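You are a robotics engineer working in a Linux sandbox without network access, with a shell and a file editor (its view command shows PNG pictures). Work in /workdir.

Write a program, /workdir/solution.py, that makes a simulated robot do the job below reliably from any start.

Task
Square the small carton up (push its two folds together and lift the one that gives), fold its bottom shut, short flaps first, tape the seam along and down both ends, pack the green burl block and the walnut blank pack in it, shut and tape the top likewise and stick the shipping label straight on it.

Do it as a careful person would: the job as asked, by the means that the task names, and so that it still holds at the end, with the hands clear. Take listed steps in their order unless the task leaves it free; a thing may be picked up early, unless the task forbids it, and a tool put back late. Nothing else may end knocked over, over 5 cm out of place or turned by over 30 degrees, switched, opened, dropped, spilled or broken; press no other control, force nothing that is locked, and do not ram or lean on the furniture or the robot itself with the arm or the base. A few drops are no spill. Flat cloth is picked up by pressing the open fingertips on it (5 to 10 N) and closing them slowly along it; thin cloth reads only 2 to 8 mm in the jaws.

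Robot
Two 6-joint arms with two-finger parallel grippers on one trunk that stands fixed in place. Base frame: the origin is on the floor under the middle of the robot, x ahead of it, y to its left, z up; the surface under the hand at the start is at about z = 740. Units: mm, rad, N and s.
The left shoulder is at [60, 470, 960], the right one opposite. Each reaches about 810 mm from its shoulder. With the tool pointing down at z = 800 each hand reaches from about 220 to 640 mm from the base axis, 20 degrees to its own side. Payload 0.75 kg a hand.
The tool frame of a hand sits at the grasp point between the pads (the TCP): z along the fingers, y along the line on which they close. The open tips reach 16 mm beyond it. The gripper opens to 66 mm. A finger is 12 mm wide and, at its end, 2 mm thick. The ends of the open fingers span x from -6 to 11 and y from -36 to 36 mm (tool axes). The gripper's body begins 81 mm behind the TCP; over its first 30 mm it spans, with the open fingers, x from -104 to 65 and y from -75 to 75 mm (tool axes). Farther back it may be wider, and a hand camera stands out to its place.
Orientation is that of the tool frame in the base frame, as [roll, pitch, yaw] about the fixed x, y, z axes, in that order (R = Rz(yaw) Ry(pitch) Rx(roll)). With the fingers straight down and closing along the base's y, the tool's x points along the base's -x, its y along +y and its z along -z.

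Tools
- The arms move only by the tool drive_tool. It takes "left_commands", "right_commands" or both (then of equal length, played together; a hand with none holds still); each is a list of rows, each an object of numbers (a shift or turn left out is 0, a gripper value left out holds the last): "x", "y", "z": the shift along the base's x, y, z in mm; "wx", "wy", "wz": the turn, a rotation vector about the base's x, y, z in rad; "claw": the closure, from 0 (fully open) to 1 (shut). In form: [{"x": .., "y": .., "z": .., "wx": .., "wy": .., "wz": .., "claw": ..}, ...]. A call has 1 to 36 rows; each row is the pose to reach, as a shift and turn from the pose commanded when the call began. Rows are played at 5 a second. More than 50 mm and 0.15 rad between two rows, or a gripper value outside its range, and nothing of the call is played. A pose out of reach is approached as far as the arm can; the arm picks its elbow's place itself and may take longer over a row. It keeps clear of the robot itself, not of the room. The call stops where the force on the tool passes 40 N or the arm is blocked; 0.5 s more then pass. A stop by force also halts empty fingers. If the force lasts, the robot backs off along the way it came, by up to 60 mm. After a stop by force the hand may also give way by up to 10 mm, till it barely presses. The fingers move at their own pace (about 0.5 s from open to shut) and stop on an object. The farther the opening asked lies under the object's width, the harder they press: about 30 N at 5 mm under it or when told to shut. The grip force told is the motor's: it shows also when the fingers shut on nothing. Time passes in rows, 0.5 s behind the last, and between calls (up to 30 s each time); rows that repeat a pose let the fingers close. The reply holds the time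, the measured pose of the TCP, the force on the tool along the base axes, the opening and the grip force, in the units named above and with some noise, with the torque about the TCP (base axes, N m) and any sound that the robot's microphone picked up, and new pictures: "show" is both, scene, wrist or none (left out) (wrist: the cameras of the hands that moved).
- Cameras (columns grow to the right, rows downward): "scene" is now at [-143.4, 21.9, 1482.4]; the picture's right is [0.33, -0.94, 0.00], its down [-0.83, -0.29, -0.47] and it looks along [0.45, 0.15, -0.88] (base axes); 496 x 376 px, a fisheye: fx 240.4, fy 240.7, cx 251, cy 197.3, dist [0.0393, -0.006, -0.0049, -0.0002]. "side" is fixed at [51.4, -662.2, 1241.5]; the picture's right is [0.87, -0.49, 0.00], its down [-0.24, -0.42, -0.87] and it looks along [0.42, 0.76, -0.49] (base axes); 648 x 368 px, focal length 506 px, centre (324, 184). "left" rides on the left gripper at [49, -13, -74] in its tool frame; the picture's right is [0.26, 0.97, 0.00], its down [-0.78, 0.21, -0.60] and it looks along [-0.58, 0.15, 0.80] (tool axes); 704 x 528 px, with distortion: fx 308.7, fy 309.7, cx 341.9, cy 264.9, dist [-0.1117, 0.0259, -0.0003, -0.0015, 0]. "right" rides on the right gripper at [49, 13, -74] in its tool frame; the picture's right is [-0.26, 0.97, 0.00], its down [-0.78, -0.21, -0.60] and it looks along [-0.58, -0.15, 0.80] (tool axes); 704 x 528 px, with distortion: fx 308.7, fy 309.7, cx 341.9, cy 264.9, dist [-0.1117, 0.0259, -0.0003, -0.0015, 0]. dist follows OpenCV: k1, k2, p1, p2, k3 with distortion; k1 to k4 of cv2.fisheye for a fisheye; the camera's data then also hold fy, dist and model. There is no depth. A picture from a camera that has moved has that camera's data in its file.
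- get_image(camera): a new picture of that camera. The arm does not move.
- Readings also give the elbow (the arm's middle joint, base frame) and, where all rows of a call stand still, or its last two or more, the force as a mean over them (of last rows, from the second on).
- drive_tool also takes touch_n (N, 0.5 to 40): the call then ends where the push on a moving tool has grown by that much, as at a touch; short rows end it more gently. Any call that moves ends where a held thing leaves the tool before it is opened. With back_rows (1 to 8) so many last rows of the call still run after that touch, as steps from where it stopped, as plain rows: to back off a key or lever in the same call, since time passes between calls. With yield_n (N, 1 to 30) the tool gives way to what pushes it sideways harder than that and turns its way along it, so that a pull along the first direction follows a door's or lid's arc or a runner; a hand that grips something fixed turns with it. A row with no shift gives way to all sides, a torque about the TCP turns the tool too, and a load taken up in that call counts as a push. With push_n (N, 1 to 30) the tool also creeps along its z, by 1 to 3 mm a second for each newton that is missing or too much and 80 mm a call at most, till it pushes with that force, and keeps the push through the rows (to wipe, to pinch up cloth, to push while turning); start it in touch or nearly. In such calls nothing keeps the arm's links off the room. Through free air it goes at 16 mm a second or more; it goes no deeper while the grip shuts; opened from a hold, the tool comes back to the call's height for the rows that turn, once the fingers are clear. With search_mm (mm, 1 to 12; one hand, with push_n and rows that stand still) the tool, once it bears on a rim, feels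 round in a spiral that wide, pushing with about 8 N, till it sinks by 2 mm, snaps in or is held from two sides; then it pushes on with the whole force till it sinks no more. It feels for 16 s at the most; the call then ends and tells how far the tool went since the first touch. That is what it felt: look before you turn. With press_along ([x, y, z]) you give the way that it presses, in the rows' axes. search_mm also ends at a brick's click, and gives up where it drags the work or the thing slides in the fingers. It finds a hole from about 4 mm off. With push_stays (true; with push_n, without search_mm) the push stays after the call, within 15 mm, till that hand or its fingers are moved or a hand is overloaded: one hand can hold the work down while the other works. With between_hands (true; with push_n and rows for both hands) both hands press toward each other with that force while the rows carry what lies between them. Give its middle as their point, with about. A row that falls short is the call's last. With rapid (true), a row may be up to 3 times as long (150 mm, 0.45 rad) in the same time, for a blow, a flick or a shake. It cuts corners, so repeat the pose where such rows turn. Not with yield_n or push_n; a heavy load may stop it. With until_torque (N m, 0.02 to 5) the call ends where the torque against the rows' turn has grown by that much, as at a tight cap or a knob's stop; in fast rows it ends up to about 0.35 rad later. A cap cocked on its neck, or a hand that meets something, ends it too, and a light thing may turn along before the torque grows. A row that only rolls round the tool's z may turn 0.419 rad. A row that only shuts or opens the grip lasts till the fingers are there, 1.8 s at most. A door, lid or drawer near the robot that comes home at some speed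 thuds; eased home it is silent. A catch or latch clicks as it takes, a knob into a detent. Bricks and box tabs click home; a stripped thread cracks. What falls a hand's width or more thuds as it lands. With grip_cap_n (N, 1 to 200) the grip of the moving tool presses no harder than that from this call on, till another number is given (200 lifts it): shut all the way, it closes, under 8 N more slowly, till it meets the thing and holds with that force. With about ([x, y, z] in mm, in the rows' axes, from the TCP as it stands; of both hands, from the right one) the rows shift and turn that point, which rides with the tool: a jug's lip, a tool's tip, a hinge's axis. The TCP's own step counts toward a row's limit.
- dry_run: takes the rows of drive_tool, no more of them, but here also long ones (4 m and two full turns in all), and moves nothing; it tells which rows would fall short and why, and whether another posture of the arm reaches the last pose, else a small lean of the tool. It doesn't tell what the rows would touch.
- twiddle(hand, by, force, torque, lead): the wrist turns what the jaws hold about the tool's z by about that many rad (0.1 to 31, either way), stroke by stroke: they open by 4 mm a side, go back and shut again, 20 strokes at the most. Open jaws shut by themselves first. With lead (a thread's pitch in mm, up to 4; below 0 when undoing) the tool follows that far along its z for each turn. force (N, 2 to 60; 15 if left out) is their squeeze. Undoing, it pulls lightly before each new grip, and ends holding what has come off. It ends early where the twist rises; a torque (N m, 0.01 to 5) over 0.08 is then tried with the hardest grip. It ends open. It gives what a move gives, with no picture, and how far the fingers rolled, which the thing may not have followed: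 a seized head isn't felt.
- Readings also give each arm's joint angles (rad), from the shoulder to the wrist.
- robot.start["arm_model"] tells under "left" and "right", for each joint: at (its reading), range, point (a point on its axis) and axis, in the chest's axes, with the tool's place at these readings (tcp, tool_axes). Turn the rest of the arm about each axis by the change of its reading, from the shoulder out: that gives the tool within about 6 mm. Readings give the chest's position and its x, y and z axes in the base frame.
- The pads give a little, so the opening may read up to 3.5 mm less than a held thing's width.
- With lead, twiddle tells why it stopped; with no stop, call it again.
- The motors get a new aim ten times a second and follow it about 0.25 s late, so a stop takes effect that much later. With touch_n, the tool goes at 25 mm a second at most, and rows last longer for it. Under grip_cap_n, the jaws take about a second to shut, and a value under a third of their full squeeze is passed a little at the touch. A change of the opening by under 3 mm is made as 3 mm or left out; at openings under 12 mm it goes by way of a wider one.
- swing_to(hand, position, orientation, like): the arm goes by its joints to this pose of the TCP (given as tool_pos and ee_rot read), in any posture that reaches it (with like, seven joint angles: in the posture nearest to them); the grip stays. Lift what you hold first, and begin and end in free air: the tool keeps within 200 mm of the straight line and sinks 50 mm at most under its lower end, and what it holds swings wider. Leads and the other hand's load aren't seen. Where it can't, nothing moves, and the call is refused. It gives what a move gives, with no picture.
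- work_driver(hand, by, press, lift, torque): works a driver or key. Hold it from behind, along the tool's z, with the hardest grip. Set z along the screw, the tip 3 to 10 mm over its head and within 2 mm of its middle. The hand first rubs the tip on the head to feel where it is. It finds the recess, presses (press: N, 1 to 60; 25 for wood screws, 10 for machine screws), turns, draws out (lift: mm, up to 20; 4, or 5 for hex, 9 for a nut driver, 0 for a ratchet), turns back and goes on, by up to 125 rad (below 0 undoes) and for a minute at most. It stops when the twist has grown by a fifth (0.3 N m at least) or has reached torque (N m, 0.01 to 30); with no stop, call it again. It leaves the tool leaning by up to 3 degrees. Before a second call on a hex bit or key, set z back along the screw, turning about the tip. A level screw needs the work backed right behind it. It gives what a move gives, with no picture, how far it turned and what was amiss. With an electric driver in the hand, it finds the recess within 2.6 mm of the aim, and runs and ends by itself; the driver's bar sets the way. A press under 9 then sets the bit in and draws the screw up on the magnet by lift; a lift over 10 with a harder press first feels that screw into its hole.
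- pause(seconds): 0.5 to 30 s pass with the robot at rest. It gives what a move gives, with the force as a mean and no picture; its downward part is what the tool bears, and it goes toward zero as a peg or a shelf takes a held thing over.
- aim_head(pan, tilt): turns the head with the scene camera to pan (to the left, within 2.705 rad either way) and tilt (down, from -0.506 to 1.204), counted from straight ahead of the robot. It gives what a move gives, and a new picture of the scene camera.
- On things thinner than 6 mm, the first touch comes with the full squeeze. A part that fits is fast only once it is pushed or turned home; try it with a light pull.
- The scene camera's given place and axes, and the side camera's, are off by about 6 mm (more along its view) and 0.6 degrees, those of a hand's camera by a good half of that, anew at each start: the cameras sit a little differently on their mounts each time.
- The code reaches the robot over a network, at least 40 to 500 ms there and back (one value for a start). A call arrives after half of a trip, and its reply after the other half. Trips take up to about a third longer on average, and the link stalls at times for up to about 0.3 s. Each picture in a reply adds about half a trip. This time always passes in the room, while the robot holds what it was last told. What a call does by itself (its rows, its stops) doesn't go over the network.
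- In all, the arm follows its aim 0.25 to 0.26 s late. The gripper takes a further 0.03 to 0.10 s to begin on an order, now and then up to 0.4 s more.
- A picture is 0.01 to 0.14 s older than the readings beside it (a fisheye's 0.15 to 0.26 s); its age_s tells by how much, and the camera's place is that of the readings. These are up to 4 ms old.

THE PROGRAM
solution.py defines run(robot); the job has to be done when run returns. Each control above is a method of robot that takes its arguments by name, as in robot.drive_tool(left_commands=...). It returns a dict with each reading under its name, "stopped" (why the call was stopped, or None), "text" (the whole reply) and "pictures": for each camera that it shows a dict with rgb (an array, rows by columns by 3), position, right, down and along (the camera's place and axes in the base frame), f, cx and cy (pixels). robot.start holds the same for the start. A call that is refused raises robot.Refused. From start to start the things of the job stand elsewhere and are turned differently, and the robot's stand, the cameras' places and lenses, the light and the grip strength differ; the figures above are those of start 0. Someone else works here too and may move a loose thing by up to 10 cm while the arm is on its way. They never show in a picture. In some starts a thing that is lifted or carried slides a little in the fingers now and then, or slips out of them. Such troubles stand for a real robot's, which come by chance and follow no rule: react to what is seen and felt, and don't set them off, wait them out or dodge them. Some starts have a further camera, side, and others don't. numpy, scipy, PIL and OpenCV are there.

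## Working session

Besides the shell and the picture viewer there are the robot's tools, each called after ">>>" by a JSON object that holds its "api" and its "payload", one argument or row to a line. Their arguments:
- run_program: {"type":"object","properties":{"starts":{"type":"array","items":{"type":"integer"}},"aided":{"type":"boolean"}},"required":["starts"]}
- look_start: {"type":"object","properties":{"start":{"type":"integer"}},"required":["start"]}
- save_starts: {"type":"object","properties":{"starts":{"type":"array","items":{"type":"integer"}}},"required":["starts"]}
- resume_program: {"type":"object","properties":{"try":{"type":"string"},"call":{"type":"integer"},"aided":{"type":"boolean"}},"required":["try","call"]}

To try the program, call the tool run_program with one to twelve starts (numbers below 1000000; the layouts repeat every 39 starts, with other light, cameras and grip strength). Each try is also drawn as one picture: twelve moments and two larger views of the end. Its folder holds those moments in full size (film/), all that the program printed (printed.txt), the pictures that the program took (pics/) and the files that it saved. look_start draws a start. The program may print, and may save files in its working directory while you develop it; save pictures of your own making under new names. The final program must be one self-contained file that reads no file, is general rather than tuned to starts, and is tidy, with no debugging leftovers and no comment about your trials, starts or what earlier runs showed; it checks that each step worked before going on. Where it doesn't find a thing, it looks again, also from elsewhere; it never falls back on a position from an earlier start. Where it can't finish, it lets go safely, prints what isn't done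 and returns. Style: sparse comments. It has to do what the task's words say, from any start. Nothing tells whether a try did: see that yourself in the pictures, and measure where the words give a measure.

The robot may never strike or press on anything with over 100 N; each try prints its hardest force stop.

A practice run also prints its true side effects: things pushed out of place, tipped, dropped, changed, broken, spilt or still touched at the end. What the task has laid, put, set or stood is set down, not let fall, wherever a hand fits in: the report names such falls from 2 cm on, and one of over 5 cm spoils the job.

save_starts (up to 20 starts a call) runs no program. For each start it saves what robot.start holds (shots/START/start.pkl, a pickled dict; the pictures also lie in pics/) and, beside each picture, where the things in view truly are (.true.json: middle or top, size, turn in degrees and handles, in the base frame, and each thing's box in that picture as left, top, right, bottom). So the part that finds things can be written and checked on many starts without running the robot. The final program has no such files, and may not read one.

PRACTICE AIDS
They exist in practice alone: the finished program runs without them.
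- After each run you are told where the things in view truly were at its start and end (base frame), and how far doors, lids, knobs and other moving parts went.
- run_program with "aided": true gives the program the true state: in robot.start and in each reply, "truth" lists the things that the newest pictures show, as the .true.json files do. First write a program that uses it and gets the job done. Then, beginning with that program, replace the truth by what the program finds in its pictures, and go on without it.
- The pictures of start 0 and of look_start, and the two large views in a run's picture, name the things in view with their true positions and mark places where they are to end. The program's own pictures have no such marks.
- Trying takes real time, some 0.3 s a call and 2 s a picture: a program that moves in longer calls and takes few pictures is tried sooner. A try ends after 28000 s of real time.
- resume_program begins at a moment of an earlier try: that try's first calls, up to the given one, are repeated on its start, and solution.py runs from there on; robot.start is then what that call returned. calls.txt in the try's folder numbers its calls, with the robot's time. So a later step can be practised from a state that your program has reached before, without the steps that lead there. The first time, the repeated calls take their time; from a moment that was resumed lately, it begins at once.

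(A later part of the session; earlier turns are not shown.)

```bash
cd /workdir && cat src/f_job.py
```

```text
LOOKS = ((-0.1, 0.8), (0.35, 0.75), (-0.55, 0.75))
SHUT = (90, 90, 90, 90)
LABEL_SPOT = pose((0, -30, CARD))


def near(A, B, mm, deg):
    return np.linalg.norm(A[:2, 3] - B[:2, 3]) < mm and gap(A, B)[1] < math.radians(deg)


def flare(box):
    return max(-box.flaps[::2].min(), 0)


def footprint(T, half):
    return apply(T, outline(CORNERS[[1, 3, 7, 5]] * half, [8] * 4)[:, 0])


def block_box(name, A):
    half = BLOCKS[name][0] / 2
    return shifted(A, half[2] * Z), half


class Job:
    def __init__(self, robot):
        self.rig = Rig(robot)
        self.eyes = Eyes(self.rig)
        self.blocks, self.packed, self.grips, self.taken = {}, [], [], None
        self.box, self.gun_grip, self.tries = None, GUN_GRIP, 0
        self.heights = cycle((3.6, 3.0, 4.4, 3.4, 5.2))

    @property
    def held(self):
        return self.taken if self.rig.left.weight else None

    def steps(self):
        return [("look the table over", self.survey), ("make room", self.make_room), ("square the carton up", self.square_up),
                ("stand it on end", self.stand_up), ("fold the bottom shut", self.shut_bottom), ("tape the bottom", self.tape),
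                ("turn it over", self.turn_over), ("pack the blocks", self.pack), ("fold the top shut", self.shut_top), ("tape the top", self.tape),
                ("stick the label on", self.stick_label), ("put the tape gun back", self.tidy_up)]

    def attempt(self, step):
        for self.tries in range(5):
            try:
                return step()
            except Failed as why:
                note('  FAILED: %s' % why)
                trouble = why
                self.back_off()
        raise trouble

    def back_off(self):
        rig = self.rig
        for arm in (rig.right, rig.left):
            back = -arm.goal[:3, 2] * (arm.effort[2] > -5)
            with suppress(Failed):
                rig.go(arm, arm.read, opening=None if arm.weight else max(arm.opening, 40), hold=2)
                rig.go(arm, *arm.away(20 * Z + 25 * back, 90 * Z + 50 * back), speed=80)
        with suppress(Failed):
            self.lay_gun_down()
        with suppress(Failed):
            rest(rig)

    def persist(self, arm, action):
        """Try something with one hand a few times while the other one stays where it is."""
        for _ in range(4):
            try:
                return action()
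            except Failed as why:
                note('  retry: %s' % why)
                trouble = why
                if arm.weight:
                    break
                self.rig.go(arm, *arm.away(0, 70 * Z), opening=60)
                rest(self.rig, arm)
        raise trouble

    def turn_head(self, pan, tilt):
        return self.rig.call("aim_head", pan=pan, tilt=tilt)["pictures"]["scene"]

    def find(self, what, finder):
        """Look for a thing; if need be, with the free arms drawn back and from other sides."""
        rig = self.rig
        found = finder(self.eyes.view(rig.picture("scene")))
        if found is None:
            note('  %s not seen at once' % what)
            free = [a for a in (rig.left, rig.right) if not (a.weight or a.effort.any() or a.opening < 12)]
            if free:
                rest(rig, *free)
            for look in LOOKS[::-1]:
                if found is None or look == LOOKS[0]:
                    view = self.eyes.view(self.turn_head(*look))
                    found = finder(view) if found is None else found
        if found is None:
            raise Failed(f"{what} can't be seen")
        return found

    def see(self, *guesses, **spread):
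        """Find the carton near one of the states that it may be in, or else farther off."""
        def finder(view):
            fits = [find_carton(view, box, **spread) for box in guesses]
            for d in sorted(grid((-50, 0, 50), range(-150, 151, 50)), key=np.linalg.norm):
                if max(found for _, found in fits) < 0.64:
                    fits += [find_carton(view, Carton(box.stance, box.state + np.pad(d, (0, 7))), **{**spread, "spread": (25, 25, 14)}) for box in guesses]
            box, found = max(fits, key=lambda fit: fit[1])
            csnap(self.rig, box, found)
            return box if found > (0.66 if box.stance == "lying" else 0.57) else None

        return self.keep(self.find("the carton", finder))

    def keep(self, box):
        self.box, self.rig.obstacles["carton"] = box, box.bounds()
        return box

    def see_flat(self):
        box = Carton.at("lying", self.find("the flat carton", find_flat), angle=2)
        csnap(self.rig, box, 1)
        return self.keep(box)

    def see_blocks(self):
        """A block that is out of sight has the other one lying on it."""
        names = [name for name in BLOCKS if name not in self.packed and name != self.held]

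        def finder(view):
            found = {name: find_block(view, name, TABLE) for name in names}
            seen = [A for A in found.values() if A is not None]
            if len(seen) == len(names) and (len(seen) < 2 or gap(*seen)[0] > 42):
                return found
            if len(names) == 2 and self.piled:
                upper, lower = sorted(names, key=lambda name: name != self.piled)
                A = find_block(view, upper, TABLE + BLOCKS[lower][0][2])
                return None if A is None else {upper: A, lower: placed(*A[:2, 3], TABLE, heading(A))}

        self.blocks = self.find("a block", finder)
        self.piled = next((name for name, A in self.blocks.items() if A[2, 3] > TABLE), None)
        bsnap(self.rig, self.blocks)
        return self.blocks

    def things(self, *but):
        return [STAND, self.feeder[0], (self.label, vec(*LABEL / 2 + 10, 8))] + [block_box(name, A) for name, A in self.blocks.items() if name not in but]

    def left_limit(self, name):
        """How far to the left the table is free of this block; in line with the carton the left hand needs more room."""
        p = footprint(*block_box(name, self.blocks[name]))
        return (p[:, 1] + np.interp(np.abs(p[:, 0] - self.x), (50, 90), (0, 40))).min()

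    def survey(self):
        rest(self.rig)
        for pan in (0.0, 0.3, -0.3):
            if not self.eyes.head_known:
                self.eyes.calibrate_head(self.turn_head(pan, 1.15))
        self.x = max(350, find_table_edge(self.eyes.view(self.turn_head(*LOOKS[0]))) + 96)
        self.label = self.find("the label", find_label)
        self.feeder = [(self.label @ pose((26, 0, -38)), vec(59, 60, 38)), (self.label, vec(*LABEL / 2, 1))]
        self.gun_home = self.see_gun()
        self.piled = None
        self.see_blocks()
        C = self.see_flat().base
        marks = [(flat_model(), C)] + [(block_model(name), A) for name, A in self.blocks.items()]
        for arm, y in ((self.rig.left, -15), (self.rig.right, -75)):
            views = []
            for T in gazes(arm.side, apply(C, y * Y), self.things()):
                self.rig.travel({arm: T}, {arm: 66})
                views.append(self.eyes.hand_view(arm))
            rest(self.rig, arm)
            self.eyes.calibrate_arm(arm.side, views, marks)

    def make_room(self):
        self.clear_blocks()
        x, y = max(356, self.x - 36), min(self.box.base[1, 3], min(map(self.left_limit, self.blocks)) - 345)
        spots = (placed(x, np.clip(y, -228 + 0.6 * (x - 356), -120), TABLE, 0) for x in (x, x - 10, x - 20))
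        self.flat_spot = best(spots, lambda C: clearance([left_stop(C, 130, 0), left_stop(C, 190, 30)], self.feeder), 14)
        view = self.eyes.view(self.rig.picture("scene"))
        self.parking = parking(view, self.see_gun(), self.flat_spot)
        note('  spot %s parking %s %.0f' % (self.flat_spot[:2, 3], self.parking[:2, 3], heading(self.parking)))
        self.move_gun(self.parking)

    def hover(self, arm, finder, planner, checker):
        """Take a hand to the beginning of its path to a thing; returns where that then is, for somebody may move it meanwhile."""
        A = finder()
        for _ in range(3):
            self.rig.travel({arm: posture(arm.side, *planner(A))}, {arm: 66})
            if checker(self.eyes.hand_view(arm), A):
                return A
            rest(self.rig, arm)
            before, A = A, finder()
            if near(before, A, 6, 4):
                break
        self.rig.travel({arm: posture(arm.side, *planner(A))})
        return A

    def see_gun(self):
        """Where the head doesn't see it, the right hand looks round."""
        rig = self.rig

        def finder(view):
            if self.box:
                view.hide(self.box.corners())
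            return find_gun(view)

        with suppress(Failed):
            return self.find("the tape gun", finder)
        for y, turn in ((-400, 45), (-470, 0), (-560, -50)):
            rig.travel({rig.right: pose((430, y, 1060), rot(Z, turn) @ DOWN)}, {rig.right: 66})
            A = finder(self.eyes.hand_view(rig.right))
            if A is not None:
                return A
        raise Failed("the tape gun can't be seen")

    def move_gun(self, goal):
        rig, misses = self.rig, 0

        def plan(A):
            return gun_move(A, goal, self.box.bounds(), misses != 2)

        def move():
            nonlocal misses
            A = self.hover(rig.right, self.see_gun, lambda A: plan(A)[1], gun_seen_at)
            action, way = plan(A)
            note('  %s from %s %.0f %.1f comfort %.2f' % (action.__name__, I(A[:3, 3]), heading(A), A[2, 2], comfort({"right": way}, [GROUND, STAND, self.box.bounds()])))
            misses += 1
            action(rig, way)
            misses = 0
            rest(rig, rig.right)

        for _ in range(8):
            if near(self.see_gun(), goal, 22, 10):
                return
            self.persist(rig.right, move)
        raise Failed("the tape gun won't go to its place")

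    def clear_blocks(self):
        """Lay a block that is in the way of the work on the other one."""
        if self.held is None:
            self.see_blocks()
            name = min(self.blocks, key=self.left_limit)
            if self.piled or self.left_limit(name) > 95:
                return
            self.draw_out(max(self.blocks, key=self.left_limit))
            self.fetch(name)
        name, L = self.held, self.rig.left
        rest(self.rig, L)
        self.see_blocks()
        (lower, A), = self.blocks.items()
        down = at_block(shifted(A, BLOCKS[lower][0][2] * Z), self.things(lower))[1]
        self.piled = name
        put_block(self.rig, [shifted(down, d * Z) for d in (70, 15, -2)])
        rest(self.rig, L)
        self.see_blocks()

    def label_gap(self, name, A, path=None):
        """How far a block at A, and the fingers that take it, stay from the label."""
        passing = footprint(placed(*A[:2, 3], LABEL_Z, heading(A)), BLOCKS[name][0] * (0.5, 0.5, 0))
        return min(clearance(path or at_block(A, self.things(name)), self.feeder, HULL), outside(passing, *self.feeder[1]).min())

    def hover_at_block(self, name, holds, *boxes):
        def planner(A):
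            return at_block(A, [*self.things(name), *boxes], self.grips, holds)

        path = planner(self.hover(self.rig.left, lambda: self.see_blocks()[name], planner, lambda view, A: block_seen_at(view, name, A)))
        self.grips.append(path[1])
        return path

    def draw_out(self, name):
        """A block that lies too near the label is drawn away from it. Tall things may stand to the left of the blocks."""
        if self.label_gap(name, self.blocks[name]) < 7:
            edge = max(footprint(*block_box(*block))[:, 1].max() for block in self.blocks.items())
            path = self.hover_at_block(name, DRAWING, (placed(400, edge + 325, TABLE, 0), vec(300, 300, 85)))
            shift = best((-d * self.label[:3, 0] for d in range(15, 70, 8)), lambda d: self.label_gap(name, shifted(self.blocks[name], d)), 16)
            draw_block(self.rig, path, shift)
            rest(self.rig, self.rig.left)

    def fetch(self, name):
        def take():
            self.draw_out(name)
            self.way_back = self.hover_at_block(name, LIFTING)
            if self.label_gap(name, self.blocks[name], self.way_back) < 4:
                raise Failed("a block lies too near the label")
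            take_block(self.rig, self.way_back)

        self.taken = name
        self.persist(self.rig.left, take)

    def square_up(self):
        rig, bends = self.rig, 0
        if self.tries:
            self.see_tube(self.box.base, (4, 20, 40, 62, 85), (0, 40))
            self.clear_blocks()
        else:
            self.see_flat()
        for _ in range(12):
            C, angle = self.box.base, self.box.angle
            if angle > 87 - 4 * bends:
                return
            if angle < 30 and not near(C, self.flat_spot, *((16, 6) if angle < 9 else (40, 12))):
                self.see_tube(drag(rig, C, self.flat_spot, ON_FLAT, self.things(), 60 + 2.5 * angle), (angle / 2,), (0, 30))
            elif angle < 9:
                crack_open(rig, C, next(self.heights))
                self.see_tube(C, (4, 18), (12,))
            else:
                C = raise_walls(rig, C, angle)
                bends += 1
                overbend(rig, C, 5 * bends)
                rest(rig)
                self.see_tube(C, (78, 92), (-10, 15, 40))
        raise Failed("the walls won't stand square")

    def see_tube(self, C, angles, shifts):
        box = self.see(*(Carton.at("lying", C @ pose(y * Y), angle=a) for a in angles for y in shifts), walls=8, flaps=2)
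        return self.see_flat() if box.angle < 6 else box

    def handy(self, plan):
        return comfort(tumble_paths(*plan)[0], self.things())

    def tip_over(self, plans, stance, yaw):
        """Tumble the carton by the most comfortable of these plans, and see that it stands as it should."""
        plan = best(plans, self.handy, 0.12)
        self.tumbled = Carton.at(stance, plan[1] @ placed(0, 0, 0, yaw))
        tumble(self.rig, *plan)
        if self.see(self.tumbled, self.box, walls=12).stance != stance:
            raise Failed("the carton slipped")

    def stand_up(self):
        if self.tries and self.see(self.box, self.tumbled).stance == "on flaps":
            return
        box = self.box
        start = placed(*box.frame[:3, 3], box.yaw)
        ends = (placed(max(370, self.x), y, TABLE + FLAP + DEEP / 2, 0) for y in (-140, -160, -180, -200, -215))
        # With one fingertip above the other, the hands keep the loose walls square.
        self.tip_over(((start, end, LONG + 2 * CARD, TABLE + 172, (90, 180), (tilt, 103), -28) for end in ends for tilt in (95, 85)), "on flaps", -90)

    def turn_over(self):
        def handy(B):
            return max(map(self.handy, self.flips(B)))

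        if self.tries and self.see(self.box, self.tumbled).stance == "on bottom":
            return
        for _ in range(2):
            if handy(self.box.rim) < 0.05:
                self.shove(best((self.rim_at(x, y, -12) for y in (-150, -175, -200) for x in (375, 355, 335) if x > self.x - 45), handy, 0.18))
        self.tip_over(self.flips(self.box.rim), "on bottom", 0)

    def shove(self, spot):
        spot = drag(self.rig, self.box.rim, spot, ON_SHUT, self.things())
        return self.see(Carton.at(self.box.stance, spot, self.box.flaps), self.box, flaps=2 if self.box.flaps.min() > 80 else 10)

    def flips(self, B):
        ends = (placed(x, y, TABLE + CARD + DEEP / 2 + 12, 0) for y in (-180, -195) for x in (max(375, self.x), 395, 358, 342) if x > self.x - 40)
        return ((shifted(B, -(DEEP / 2 + 12) * Z), end, SHORT + 2 * CARD, TABLE + 185, (180, 0), (102.5, 77.5)) for end in ends)

    def rim_at(self, x, y, yaw):
        return placed(x, y, self.box.rim[2, 3], yaw)

    def top_spot(self):
        return self.rim_at(max(365, self.x), -85, -33)

    def shut_bottom(self):
        self.shut(self.rim_at(max(352, self.x - 38), -115, -23))

    def shut_top(self):
        self.shut(self.top_spot())

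    def see_flaps(self):
        return self.see(*(Carton.at(self.box.stance, self.box.base, (a, b, a, b)) for a, b in ((-25, 0), (0, 85), (50, 85), (90, 90))), flaps=18)

    def shut(self, spot):
        """Ends with the left hand holding both long flaps down."""
        rig, box = self.rig, self.box
        self.spot = spot
        if self.tries:
            box = self.see_flaps()
            if box.flaps[::2].min() > 30 and not near(box.rim, spot, 22, 8):
                box = self.shove(spot)
        if box.flaps[::2].max() < 30:
            if not near(box.rim, spot, 18, 6) or comfort(short_paths(box.rim)) < 0:
                self.lead(take_flap(rig, [box.rim, spot], box.flaps[0]), spot)
                release_flap(rig)
                box = self.see(self.box, spread=(8, 8, 4))
            fold_short_flaps(rig, box.rim, 12 + 4 * self.tries)
            approach(rig, long_paths(box.rim, flare(box)), 30)
            box = self.see(Carton.at(box.stance, box.base, (box.flaps[0], 88, box.flaps[2], 88)), spread=(8, 8, 4))
            if box.flaps[1::2].min() < 76:
                raise Failed("the short flaps sprang back")
        if box.flaps[::2].min() < 80:
            fold_long_flaps(rig, box.rim, flare(box))
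            self.see(Carton.at(box.stance, box.base, SHUT), spread=(8, 8, 4), flaps=2)
        straddle(rig, self.box.rim)
        rest(rig, rig.right)

    def tape(self):
        rig = self.rig
        if self.tries:
            with suppress(Failed):
                self.move_gun(self.parking)
            if self.see_flaps().flaps.min() > 75 and self.taped():
                return
            self.shut(self.spot)
        self.persist(rig.right, self.fetch_gun)
        gsnap(rig, 'hover')
        T = self.sight(rig.right.read @ inv(GUN_GRIP))
        if T is None or np.any(np.greater(gap(self.gun_grip, GUN_GRIP), (40, 0.28))):
            raise Failed("the tape gun has shifted in the hand")
        tape_seam(rig, self.box.rim, inv(T) @ rig.right.goal, self.sight)
        self.lay_gun_down()
        rest(rig, rig.left)
        self.see(self.box, flaps=2)
        if not self.taped():
            raise Failed("the tape doesn't cover the seam and both ends")

    def taped(self):
        """The head sees the seam and the near end; the right hand looks at the far end."""
        rig = self.rig
        _, seam, near_end = tape_shares(self.eyes.view(rig.picture("scene")), self.box)
        note('  tape seam %.2f near %.2f' % (seam, near_end))
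        if min(seam, near_end) < 0.8:
            return False
        rig.travel({rig.right: behind(self.box.rim)}, {rig.right: 66})
        far_end = tape_shares(self.eyes.hand_view(rig.right), self.box)[0]
        note('  tape far %.2f' % far_end)
        rest(rig, rig.right)
        return far_end > 0.8

    def sight(self, T):
        T = self.eyes.held_gun(T, self.box)
        note('   sight', None if T is None else I(apply(inv(self.box.rim) @ T, ROLLER) - CARD * Z))
        if T is not None:
            self.gun_grip = inv(T) @ self.rig.right.read
        return T

    def lead(self, G, spot):
        """Slide the carton by its flap till it is seen at the spot; returns the grip as it then is."""
        for _ in range(3):
            slide(self.rig, G, spot)
            box = self.see(Carton.at(self.box.stance, spot, self.box.flaps))
            G = inv(box.rim) @ self.rig.right.goal
            if near(box.rim, spot, 8, 3):
                break
        return G

    def fetch_gun(self):
        """Ends with the gun hanging over the carton's far end."""
        rig, gun = self.rig, self.see_gun()
        if not near(gun, self.parking, 50, 20) or ease("right", raising(gun))[0] < 0:
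            self.move_gun(self.parking)
        ready = posture("right", *taping(self.see(self.box, spread=(6, 6, 3), flaps=2).rim))
        self.gun_grip = GUN_GRIP
        take_gun(rig, raising(self.hover(rig.right, self.see_gun, raising, gun_seen_at)))
        rig.travel({rig.right: ready})

    def lay_gun_down(self):
        if self.rig.right.weight:
            put_gun(self.rig, self.parking, self.gun_grip)

    def look_inside(self):
        """A block that has slipped may have fallen into the carton."""
        rig, B = self.rig, self.box.rim
        rig.travel({rig.right: B @ pose((-50, 0, 160), DOWN)}, {rig.right: 66})
        view = self.eyes.hand_view(rig.right)
        self.packed += [name for name in BLOCKS if name not in (*self.packed, self.held) and block_inside(view, name, B)]
        rest(rig, rig.right)

    def pack(self):
        rig, box = self.rig, self.box
        if self.tries:
            box = self.see(box, flaps=20)
            self.look_inside()
        if box.flaps[::2].max() > -25:
            spread_flaps(rig, box.rim)
            box = self.see(Carton.at(box.stance, box.base, (-50, 0, -50, 0)))
        rest(rig, rig.left)
        aside = self.rim_at(box.base[0, 3], -180, 0)

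        def suits(B):
            walls = footprint(B, vec(LONG / 2 + CARD, SHORT / 2 + CARD, LABEL_Z - B[2, 3]))
            return min(comfort({"left": packing(B, TABLE)}), *(outside(walls, *part).min() / 50 for part in self.feeder))

        spot = best((self.rim_at(x, y, yaw) for x in (min(self.x, 365), 345, 325) for y in (-70, -50, -90) for yaw in (3, 15, -9)), suits)
        G = take_flap(rig, [box.rim, aside, spot, self.top_spot()], box.flaps[0])
        while len(self.packed) < len(BLOCKS):
            if self.held is None:
                slide(rig, G, aside)
                self.keep(Carton.at(box.stance, aside, box.flaps))
                self.see_blocks()
                self.fetch(self.piled or next(iter(self.blocks)))
            name, floor = self.held, TABLE + CARD + sum(BLOCKS[name][0][2] for name in self.packed)
            if clearance([rig.left.goal] * 2, [Carton.at(box.stance, spot, box.flaps).bounds()], rig.left.hull) < 15:
                rig.travel({rig.left: posture("left", *packing(spot, floor))})
            G = self.lead(G, spot)
            put_block(rig, packing(self.box.rim @ pose((0, 0, 9, -9, 0)[self.tries] * Y), floor))
            hsnap(rig, 'packed')
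            self.packed.append(name)
            self.blocks.pop(name, None)
            rest(rig, rig.left)
        self.lead(G, self.top_spot())
        release_flap(rig)
        self.see(self.box, spread=(8, 8, 4))

    def label_ways(self, B):
        return label_paths(self.label, B @ LABEL_SPOT, self.feeder, Carton.at(self.box.stance, B, SHUT).bounds())

    def fetch_label(self):
        rig, L = self.rig, self.rig.left
        self.label = self.find("the label", find_label)
        for _ in range(2):
            if self.label_ways(self.box.rim)[0] < 0.08:
                spots = (shifted(self.top_spot(), -d * Y) for d in (0, 45, 75, 100))
                self.shove(best(spots, lambda B: min(self.label_ways(shifted(B, d * Y))[0] for d in (0, 20)), 0.1))
        take = self.label_ways(self.box.rim)[1]
        self.way_back = take[4:1:-2]
        take_label(rig, take)
        rig.go(L, *L.away(130 * Y - 40 * X))
        if self.label_at(self.eyes.view(rig.picture("scene")), self.label) is not None:
            L.carry()
            raise Failed("the label stayed on the feeder")

    def stick_label(self):
        rig = self.rig
        P = self.see(self.box, flaps=2).rim @ LABEL_SPOT
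        if self.tries and not rig.left.weight and self.label_at(self.eyes.view(rig.picture("scene")), P) is not None:
            rig.travel({rig.right: thumb(P, 42, 40)}, {rig.right: 44})
        else:
            if not rig.left.weight:
                self.fetch_label()
            P = self.box.rim @ LABEL_SPOT
            lay_label(rig, self.label_ways(self.box.rim)[2], P)
        press_label(rig, P)
        rest(rig)
        P = self.see(self.box, flaps=2).rim @ LABEL_SPOT
        A = self.find("the label on the carton", lambda view: self.label_at(view, P))
        note('  label', I((inv(P) @ A)[:2, 3]), '%.1f' % heading(inv(P) @ A))
        if not near(A, P, 25, 8):
            raise Failed("the label lies askew")

    @staticmethod
    def label_at(view, P):
        A = fit_level(view, label_model(), (*P[:2, 3], heading(P)), P[2, 3], 0.4, (8, 8, 6))
        return A if A is not None and view.shows(on(A, grid((-52, 0, 20, 52), (-32, 0, 32))), white) > 0.4 else None

    def tidy_up(self):
        self.move_gun(self.gun_home)

    def let_go(self):
        """Put what the left hand still holds back where it came from."""
        rig, L = self.rig, self.rig.left
        if L.weight:
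            over, down = self.way_back[:2]
            rig.travel({L: posture("left", over, down)})
            rig.go(L, down, speed=60)
            L.carry()
            rig.go(L, down, down, down @ pose(-60 * Z), opening=60)
            rest(rig)


def run(robot):
    job = Job(robot)
    steps = job.steps()
    for k, (name, step) in enumerate(steps):
        try:
            job.attempt(step)
        except Failed as why:
            with suppress(Failed):
                job.let_go()
            print(f"Stopped because {why}. Not done: {', '.join(name for name, _ in steps[k:])}.")
            return
    print("The carton is packed, taped and labelled.")
```

```bash
cd /workdir && cat src/a_core.py src/dev.py; cat sum.sh mockall.sh mf.sh
```

```text
import math
import re
from contextlib import suppress
from itertools import cycle, product

import cv2
import numpy as np
from scipy import ndimage
from scipy.optimize import least_squares
from scipy.spatial.transform import Rotation

X, Y, Z = np.eye(3)
DOWN = np.diag([-1.0, 1.0, -1.0])


class Failed(Exception):
    pass


def vec(*a):
    return np.array(a, float)


def unit(v):
    return np.asarray(v, float) / np.linalg.norm(v)


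def rot(axis, deg):
    return Rotation.from_rotvec(unit(axis) * math.radians(deg)).as_matrix()


def rotvec(R):
    return Rotation.from_matrix(R).as_rotvec()


def from_rotvec(w):
    return Rotation.from_rotvec(w).as_matrix()


def pose(p=(0, 0, 0), R=np.eye(3)):
    T = np.eye(4)
    T[:3, :3], T[:3, 3] = R, p
    return T


def inv(T):
    return pose(-T[:3, :3].T @ T[:3, 3], T[:3, :3].T)


def apply(T, p):
    return np.asarray(p, float) @ T[:3, :3].T + T[:3, 3]


def shifted(T, d):
    return pose(T[:3, 3] + d, T[:3, :3])


def blend(A, B, s):
    w = rotvec(B[:3, :3] @ A[:3, :3].T)
    return pose(A[:3, 3] + s * (B[:3, 3] - A[:3, 3]), from_rotvec(s * w) @ A[:3, :3])


def gap(A, B):
    return np.linalg.norm(B[:3, 3] - A[:3, 3]), np.linalg.norm(rotvec(B[:3, :3] @ A[:3, :3].T))


def aim(z, x):
    """Tool axes with the fingers along z and the camera's side as near to x as can be."""
    z = unit(z)
    y = unit(np.cross(z, x))
    return np.column_stack([np.cross(y, z), y, z])


def ry(a):
    c, s = math.cos(a), math.sin(a)
    return np.array([[c, 0, s], [0, 1, 0], [-s, 0, c]])


def rz(a):
    c, s = math.cos(a), math.sin(a)
    return np.array([[c, -s, 0], [s, c, 0], [0, 0, 1]])


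def placed(x, y, z, yaw):
    return pose((x, y, z), rz(math.radians(yaw)))


def heading(T):
    return math.degrees(math.atan2(T[1, 0], T[0, 0]))


def outside(points, T, half):
    """How far points lie outside a box; below zero inside it."""
    e = np.abs(apply(inv(T), points)) - half
    return np.linalg.norm(np.maximum(e, 0), axis=-1) + np.minimum(e.max(-1), 0)


UPPER, CRANK, FORE, HAND = 305.9, 0.196, 300.0, 199.8
Q_LOW = vec(-3.05, -1.81, 0.035, -3.05, -1.83, -3.05)
Q_HIGH = vec(3.05, 1.22, 3.10, 3.05, 2.19, 3.05)
SIGN = {"left": -1, "right": 1}
# How far each arm's six joints and its shoulder are from where the robot believes them; calibration fills this in.
AS_READ = np.zeros(9)
errors = dict.fromkeys(SIGN, AS_READ)


def shoulder(side):
    return vec(60, -470 * SIGN[side], 960)


def forward(side, q, joints=False, error=None):
    s, error = SIGN[side], errors[side] if error is None else error
    q = q + error[:6]
    R = rz(s * q[0])
    elbow = shoulder(side) + error[6:] + R @ ry(q[1] + CRANK) @ Z * UPPER
    R = R @ ry(q[1] + q[2])
    wrist = elbow + R[:, 2] * FORE
    R = R @ rz(s * q[3]) @ ry(q[4]) @ rz(s * q[5])
    T = pose(wrist + R[:, 2] * HAND, R)
    return (T, elbow, wrist) if joints else T


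def inverse(side, T, error=None):
    """The joint sets, elbow up, that put the tool at T, whatever the joints' ranges."""
    s, error = SIGN[side], errors[side] if error is None else error
    w = T[:3, 3] - T[:3, 2] * HAND - shoulder(side) - error[6:]
    c = (w @ w - UPPER ** 2 - FORE ** 2) / (2 * UPPER * FORE)
    if abs(c) >= 1:
        return []
    bend = math.acos(c)
    waist = math.atan2(w[1], w[0])
    q1 = math.atan2(math.hypot(w[0], w[1]), w[2]) - math.atan2(FORE * math.sin(bend), UPPER + FORE * c) - CRANK
    q2 = bend + CRANK
    M = (rz(waist) @ ry(q1 + q2)).T @ T[:3, :3]
    out = []
    for k in (1, -1):
        q3 = math.atan2(k * M[1, 2], k * M[0, 2])
        q5 = math.atan2(k * M[2, 1], -k * M[2, 0])
        out.append(vec(s * waist, q1, q2, s * q3, k * math.acos(np.clip(M[2, 2], -1, 1)), s * q5) - error[:6])
    return out


def nearest(side, T, q, error=None):
    """The joints that follow on from q when the tool goes to T."""
    sets = inverse(side, T, error)
    for p in sets:
        p[[3, 5]] = q[[3, 5]] + (p[[3, 5]] - q[[3, 5]] + math.pi) % (2 * math.pi) - math.pi
    return min(sets, key=lambda p: np.abs(p - q).sum()) if sets else None


def margin(q):
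    return min((q - Q_LOW).min(), (Q_HIGH - q).min(), q[2] - CRANK - 0.15, q[4] - 0.1)


def finely(poses):
    fine = poses[:1]
    for A, B in zip(poses, poses[1:]):
        n = math.ceil(max(gap(A, B)[0] / 40, gap(A, B)[1] / 0.15, 1))
        fine += [blend(A, B, (k + 1) / n) for k in range(n)]
    return fine


def follow(side, poses, q):
    """The joints along a path that begins at q, or None where it leaves the arm's reach."""
    way = []
    for T in finely(poses):
        q = nearest(side, T, q)
        if q is None:
            return None
        way.append(q)
    return np.array(way)


def ease(side, poses):
    """How far a path stays from the joints' ends and from a straight wrist, and the joints to begin it with."""
    sets = inverse(side, poses[0])
    way = follow(side, poses, sets[0]) if sets else None
    if way is None:
        return -9.0, None
    return min(0.3, *map(margin, way), 0.8 - np.abs(np.diff(way, axis=0)).max(initial=0)), way[0]


def posture(side, *poses):
    score, q = ease(side, list(poses))
    if score < -0.08:
        raise Failed(f"the {side} hand can't reach {poses[-1][:3, 3].round()}")
    return q


class Camera:
    def __init__(self, picture):
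        self.rgb = picture["rgb"]
        self.T = pose(picture["position"], np.column_stack([picture[k] for k in ("right", "down", "along")]))
        u, _, vt = np.linalg.svd(self.T[:3, :3])
        self.T[:3, :3] = u @ vt
        self.K = np.array([[picture["f"], 0, picture["cx"]], [0, picture.get("fy", picture["f"]), picture["cy"]], [0, 0, 1.0]])
        self.fisheye = picture.get("model") == "fisheye"
        self.dist = np.array(picture.get("dist", np.zeros(5)), float)

    def pixels(self, p):
        """Pixels of points given in the camera's own frame."""
        z = np.maximum(p[..., 2], 1e-3)
        x, y = p[..., 0] / z, p[..., 1] / z
        r2 = x * x + y * y
        d = self.dist
        if self.fisheye:
            r = np.sqrt(r2) + 1e-9
            t = np.arctan(r)
            k = t * (1 + d[0] * t ** 2 + d[1] * t ** 4 + d[2] * t ** 6 + d[3] * t ** 8) / r
            u, v = x * k, y * k
        else:
            m = np.minimum(r2, 3.0)
            k = 1 + d[0] * m + d[1] * m ** 2 + d[4] * m ** 3
            u = x * k + 2 * d[2] * x * y + d[3] * (m + 2 * np.minimum(x * x, 3))
            v = y * k + d[2] * (m + 2 * np.minimum(y * y, 3)) + 2 * d[3] * x * y
        return np.stack([self.K[0, 0] * u + self.K[0, 2], self.K[1, 1] * v + self.K[1, 2]], -1)

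    def project(self, p):
        return self.pixels(apply(inv(self.T), p))


import sys, pickle, json, traceback, time as _time
np.set_printoptions(precision=1, suppress=True, linewidth=200)
LOG, _OUT = [], []
def print(*a):
    _OUT.append(' '.join(str(x) for x in a))
    open('out.txt', 'w').write('\n'.join(_OUT) + '\n')
note = print
def I(a): return str(np.round(a).astype(int).tolist()).replace(',', '')
class Spy:
    def __init__(self, robot):
        self.r, self.start, self.Refused, self.n, self.k = robot, robot.start, robot.Refused, 0, 0
        self.truth = {t['name']: t for t in robot.start.get('truth', [])}
        self.fresh = self.last = robot.start
        self.seen = {}
    def __getattr__(self, name):
        f = getattr(self.r, name)
        def g(**a):
            r = f(**a)
            self.n += 1; self.k += 1
            self.fresh = r
            if 'left_tool_pos' in r: self.last = r
            if 'truth' in r: self.seen = {t['name']: t for t in r.get('truth', [])}
            for t in r.get('truth', []): self.truth[t['name']] = t
            LOG.append(dict(n=self.n, k=self.k, name=name, args=a, reply={k: v for k, v in r.items() if k != 'pictures'},
                            pics={c: {k: v for k, v in p.items() if k != 'rgb'} for c, p in r.get('pictures', {}).items()}))
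            if r.get('stopped') and 'as much as was asked' not in r['stopped']: print('  [%d] STOPPED %s' % (self.n, r['stopped'][:70]))
            for k in r:
                if ('heard' in k or 'reach' in k) and 'rip' not in str(r[k]): print('  [%d] %s: %s' % (self.n, k, str(r[k])[:90]))
            return r
        return g
NAMES = ['front', 'left', 'back', 'right']
def true_frame(rig):
    seen, mem = rig.robot.seen, rig.robot.truth
    get = lambda n, d=0: mem['small carton ' + n]['now'] if 'small carton ' + n in mem else d
    ang = next((seen['small carton %s wall' % n]['now'] if n != 'back' else 180 - seen['small carton back wall']['now'] for n in NAMES[1:] if 'small carton %s wall' % n in seen), get('left wall', 90))
    up, lo = [get(n + ' top flap') for n in NAMES], [get(n + ' bottom flap') for n in NAMES]
    names = ['small carton'] + ['small carton %s wall' % n for n in NAMES[1:]] + ['small carton %s %s flap' % (n, e) for e in ('top', 'bottom') for n in NAMES]
    pairs = [(P[0][:3, 3], seen[n]['centre']) for n, P in zip(names, panels(ang, up, lo)) if n in seen]
    if len(pairs) < 3: return None
    A, B = (np.array(a, float) for a in zip(*pairs))
    Rm = Rotation.align_vectors(B - B.mean(0), A - A.mean(0))[0].as_matrix()
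    return pose(B.mean(0) - Rm @ A.mean(0), Rm), ang, up, lo
def true_carton(rig):
    t = true_frame(rig)
    if t is None: return None
    F, ang, up, lo = t
    if F[2, 1] > 0.99:
        C = F @ pose((75 * math.cos(math.radians(ang)), 0, 0), LYING.T)
        return Carton('lying', (*C[:2, 3], heading(C), ang, 0, *up))
    if F[2, 2] < -0.99:
        C = F @ pose(R=rot(Y, 180)); b = Carton('on flaps', (*F[:2, 3], heading(C), 180 - ang, F[2, 3] - 866.5, lo[0], lo[3], lo[2], lo[1]))
    elif F[2, 2] > 0.99: b = Carton('on bottom', (*F[:2, 3], heading(F), ang, F[2, 3] - 794.1, *up))
    else: return None
    if not -135 < b.yaw < 45: b = Carton(b.stance, (*b.state[:2], (b.yaw + 360) % 360 - 180, *b.state[3:5], *np.roll(b.flaps, 2)))
    return b
def tbox(rig):
    b = true_carton(rig)
    if b is not None: return '%s %s' % (b.stance[-5:], I(b.state))
    t = true_frame(rig)
    return '?' if t is None else 'TILTED %s z%s ang%.0f' % (I(t[0][:3, 3]), I(t[0][:3, 2] * 100), t[1])
def head(rig): return '[%d t%.0f]' % (rig.robot.n, rig.last['time_s'])
def state(rig, tag='', more=''):
    print(head(rig), tag, *('| %s e%s F%s g%.0f' % (a.side[0].upper(), I(a.read[:3, 3] - a.goal[:3, 3]), I(a.force), a.opening) for a in (rig.left, rig.right)), more)
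def snap(rig, tag=''):
    state(rig, tag, tbox(rig))
def csnap(rig, box, found):
    print(head(rig), 'see', box.stance[-5:], I(box.state), '%.2f' % found, 'true', tbox(rig))
def tthing(rig, n):
    t = rig.robot.seen.get(n)
    return '-' if t is None else '%s y%d t%d' % (I(t['centre']), t['yaw'], t['tilt'])
def bsnap(rig, blocks):
    print(head(rig), *('%s %s y%d true %s;' % (n[:5], I(A[:3, 3]), heading(A), tthing(rig, n)) for n, A in blocks.items()))
def hsnap(rig, tag):
    if SNAPS:
        print(head(rig), tag, 'L', I(rig.left.read[:3, 3]), 'g%.0f' % rig.left.opening, *(tthing(rig, n) for n in BLOCKS))
def lsnap(rig, tag):
    if SNAPS:
        state(rig, tag, tthing(rig, 'shipping label'))
def gsnap(rig, tag):
    R = rig.right
    if not SNAPS: return
    b, t = true_carton(rig), rig.robot.seen.get('red tape gun')
    s = '%s %s: %s' % (head(rig), tag, tbox(rig))
    if t is None and SNAPS > 1:
        rig.picture('right'); t = rig.robot.seen.get('red tape gun')
    if b is not None and t is not None:
        c, h = np.array(t['centre'], float), np.array(t['handles'][0], float)
        Rm = Rotation.align_vectors([unit(h - c), R.read[:3, 1]], [unit(vec(-94, -17, 0)), GUN_GRIP[:3, 1]], weights=[10, 1])[0].as_matrix()
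        G = pose(c - Rm @ vec(0, 0, 29), Rm); W, rel = inv(b.rim) @ G, inv(G) @ R.read
        s += ' | roller %s lean %.0f roll %.0f | grip %s phi %.0f pry %.0f' % (I(apply(W, ROLLER) - CARD * Z), math.degrees(math.atan2(-W[0, 0], -W[2, 0])), math.degrees(math.asin(W[1, 0])), I(rel[:3, 3]), math.degrees(math.atan2(rel[0, 2], -rel[2, 2])), math.degrees(math.asin(rel[0, 1])))
    Bt = (b.rim if b is not None else np.eye(4))[:3, :3].T
    print(s, 'g%.0f e%s F%s M%s' % (R.opening, I(Bt @ (R.read[:3, 3] - R.goal[:3, 3])), I(Bt @ R.force), I(Bt @ R.moment / 10)))
SIDE = []
def run(robot):
    spy = Spy(robot)
    SIDE.extend(robot.start.get('pictures', {}))
    job = Job(spy); rig = job.rig
    first = 0
    if RESUME:
        d = pickle.load(open(RESUME, 'rb')); first = d['step']
        job.__dict__.update(d['job']); job.eyes.__dict__.update(d['eyes'], head_known=True); errors.update(d['errors']); rig.obstacles = d['obstacles']; spy.k = spy.n = d['k'] + 2; spy.truth = {**d['truth'], **spy.truth}; SIDE.extend(d['side'])
        if 'box' in d: job.box = job.tumbled = Carton(*d['box'])
        for a in (rig.left, rig.right): a.__dict__.update(d[a.side])
    try:
        for k, (name, step) in list(enumerate(job.steps()))[first:]:
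            d = dict(step=k, job={n: v for n, v in job.__dict__.items() if n not in ('rig', 'eyes', 'box', 'tumbled')}, eyes={n: v for n, v in job.eyes.__dict__.items() if n != 'rig'}, errors=errors, obstacles=rig.obstacles, k=spy.k, truth=spy.truth, side=SIDE,
                     **{a.side: {n: v for n, v in a.__dict__.items() if n != 'rig'} for a in (rig.left, rig.right)})
            if job.box: d['box'] = job.box.stance, job.box.state
            pickle.dump(d, open('state_%d.pkl' % k, 'wb'))
            print('== %d %s: call %d t=%.0f' % (k, name, spy.k, rig.last['time_s']))
            if k > LAST: break
            job.attempt(step)
        print('== END t=%.0f' % rig.last['time_s'], tbox(rig))
    except Exception:
        e = sys.exc_info(); print('EXC', repr(e[1]), [(f.name, f.lineno) for f in traceback.extract_tb(e[2])][-5:])
    finally:
        pickle.dump(LOG, open('log.pkl', 'wb'))
#!/bin/bash
# sum.sh RUN: notable events per start
cd /workdir; for d in runs/$1*; do echo -n "-- ${d#runs/}: "; grep -E '^== |EXC|FAILED|retry|  tape|  label|not seen|STOPPED|thud' $d/out.txt | grep -Ev 'tape (seam 1.00 near|far) 1.00|STOPPED.*held thing' | sed -E 's/^== ([0-9]+) .*/#\1/; s/stopped in row [0-9]+ //; s/^ +//' | cut -c1-${2:-70} | tr '\n' ';' | sed -E 's/(#[0-9]+;)+(#[0-9]+;|==)/\2/g'; echo; done
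#!/bin/bash
cd /workdir; (python3 mock.py ${1:-1} $(seq 0 19) > /tmp/m1.txt 2>&1 & python3 mock.py ${1:-1} $(seq 20 38) > /tmp/m2.txt 2>&1; wait); cat /tmp/m1.txt /tmp/m2.txt
#!/bin/bash
# mf.sh pattern: mock findings that match
python3 - "$1" <<'P'
import re,sys
for l in open('/tmp/all.txt'):
    n,_,r=l.partition(' '); h=[x.strip() for x in r.split(';') if re.search(sys.argv[1],x)]
    if h: print(n,'; '.join(h)[:260])
P
```

```bash
cd /workdir && (./mockall.sh > /tmp/all.txt 2>&1 &) ; ls -d runs/09[56]* | tr '\n' ' '; echo; for s in 1019 1023; do d=$(ls -d runs/09[56]*_start$s*); echo "--- $d"; awk '/^== 5/{p=1} /^== 6/{p=0} p' $d/out.txt | head -42 | cut -c1-150; done
```

```text
runs/095_start1014 runs/095_start1015 runs/095_start1016 runs/095_start1017 runs/095_start1021 runs/095_start1024 runs/095_start1027 runs/095_start1036 runs/095_start1038 runs/095_start1044 runs/095_start1051 runs/095_start1052 runs/096_start1018 runs/096_start1019 runs/096_start1020 runs/096_start1022 runs/096_start1023 runs/096_start1025 runs/096_start1026 runs/096_start1028 runs/096_start1029 runs/096_start1030 runs/096_start1037 runs/096_start1053 
--- runs/096_start1019
== 5 tape the bottom: call 142 t=306
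   gun [302 143 8 52 180] 86 0.78 [479 -604] -123
[144 t306] see flaps [360 -144 -27 92 0 90 90 90 90] 0.76 true ?
   gun [304 137 12 54 181] 86 0.78 [479 -603] -123
   gun shows 5422 4960
[152 t325] hover: ? g22 e[-2 0 0] F[-3 0 -5] M[5 -1 5]
   close [-1.7 -1.  -3.8  2.3 -1.1 -0. ] 0.71
   sight [109 -5 39]
     load 0.0 at 0.0
     load 0.2 at 5.0
     load -0.2 at 10.0
     load 0.7 at 15.0
     load 1.8 at 20.0
     load 4.4 at 14.9
     load 4.3 at 17.3
     load 4.9 at 20.0
[161 t335] pressed: ? g22 e[3 -3 -6] F[8 -2 -4] M[-49 -61 5]
   close [15.5 -4.4  1.1  1.5 -0.1 -0.7] 0.53
   sight [115 2 -35]
[164 t341] edge: ? g22 e[-2 4 -6] F[2 0 -6] M[1 6 7]
   close [13.8 -4.1  1.9  1.7  0.3 -0.8] 0.49
   sight [107 -3 16]
     slack -1.0+19.3 F [4 1 -2]
     slack 7.0+16.8 F [5 1 -1]
     slack 15.0+10.2 F [5 0 1]
     slack 23.0+12.3 F [6 -2 -3]
     slack 31.0+13.1 F [6 -1 -2]
     slack 39.0+14.2 F [4 -2 -3]
[172 t348] on top: ? g22 e[6 -8 -12] F[4 -2 -3] M[-31 -39 -2]
   close [ 4.9 -8.9  4.3  0.1 -0.1 -0.5] 0.22
   sight None
     slack -1.0+17.8 F [11 -4 -4]
     slack 7.0+14.5 F [9 -5 -1]
     slack 15.0+12.5 F [7 -6 -2]
     slack 23.0+12.0 F [8 -5 -1]
     slack 31.0+11.2 F [8 -5 -2]
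     slack 39.0+10.5 F [7 -7 0]
[180 t357] half: ? g29 e[20 -24 -5] F[7 -7 0] M[-107 -108 20]
  [181] heard: snap
     slack -6.0+6.7 F [0 1 17]
     slack 0.7+0.2 F [-1 3 19]
     slack -1.0+9.3 F [21 -4 -4]
--- runs/096_start1023
== 5 tape the bottom: call 168 t=374
   gun [300 144 8 50 176] 86 0.77 [484 -602] -122
[170 t374] see flaps [358 -137 -27 92 0 91 90 90 90] 0.76 true ?
   gun [306 151 12 50 178] 87 0.77 [484 -602] -122
   gun shows 5241 4356
[178 t394] hover: ? g22 e[-1 1 0] F[-4 -2 -7] M[1 8 6]
   close [-1.7  1.1 -1.7  1.3 -1.  -0.3] 0.68
   sight [107 -4 23]
     load 0.0 at 0.0
     load 0.2 at 5.0
     load 0.1 at 10.0
     load 0.3 at 15.0
     load 1.1 at 20.0
     load 2.1 at 25.0
     load 4.7 at 19.1
     load 4.1 at 20.6
     load 4.3 at 23.8
     load 4.8 at 26.3
[189 t406] pressed: ? g22 e[3 -2 -3] F[8 -2 -3] M[-44 -61 -5]
   close [16.  -2.8  1.3  2.  -0.  -0.8] 0.50
   sight [109 5 -34]
[192 t411] edge: ? g22 e[-3 5 -8] F[0 1 -6] M[0 -4 -1]
   close [16.7 -3.3  0.9  1.8 -0.3 -0.7] 0.48
   sight [101 -2 21]
     slack -1.0+18.1 F [5 1 -3]
     slack 7.0+15.4 F [6 1 -1]
     slack 15.0+18.1 F [7 0 -2]
     slack 23.0+18.5 F [6 0 -3]
     slack 31.0+18.2 F [8 0 -3]
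     slack 39.0+18.1 F [7 0 -2]
[200 t419] on top: ? g22 e[6 -7 -16] F[7 0 -2] M[-28 -48 -1]
   close [-0.7  4.4 -4.1  0.6  0.8  0.2] 0.18
   sight None
     slack -1.0+16.7 F [10 -3 -3]
     slack 7.0+13.8 F [10 -4 0]
     slack 15.0+13.4 F [10 -3 -1]
     slack 23.0+12.2 F [7 -4 -1]
     slack 31.0+10.8 F [7 -5 -1]
     slack 39.0+11.1 F [8 -5 -1]
[208 t428] half: ? g29 e[18 -22 -6] F[8 -5 -1] M[-98 -121 23]
     slack -6.0+5.7 F [-1 1 19]
     slack -0.3+0.1 F [-4 4 21]
```

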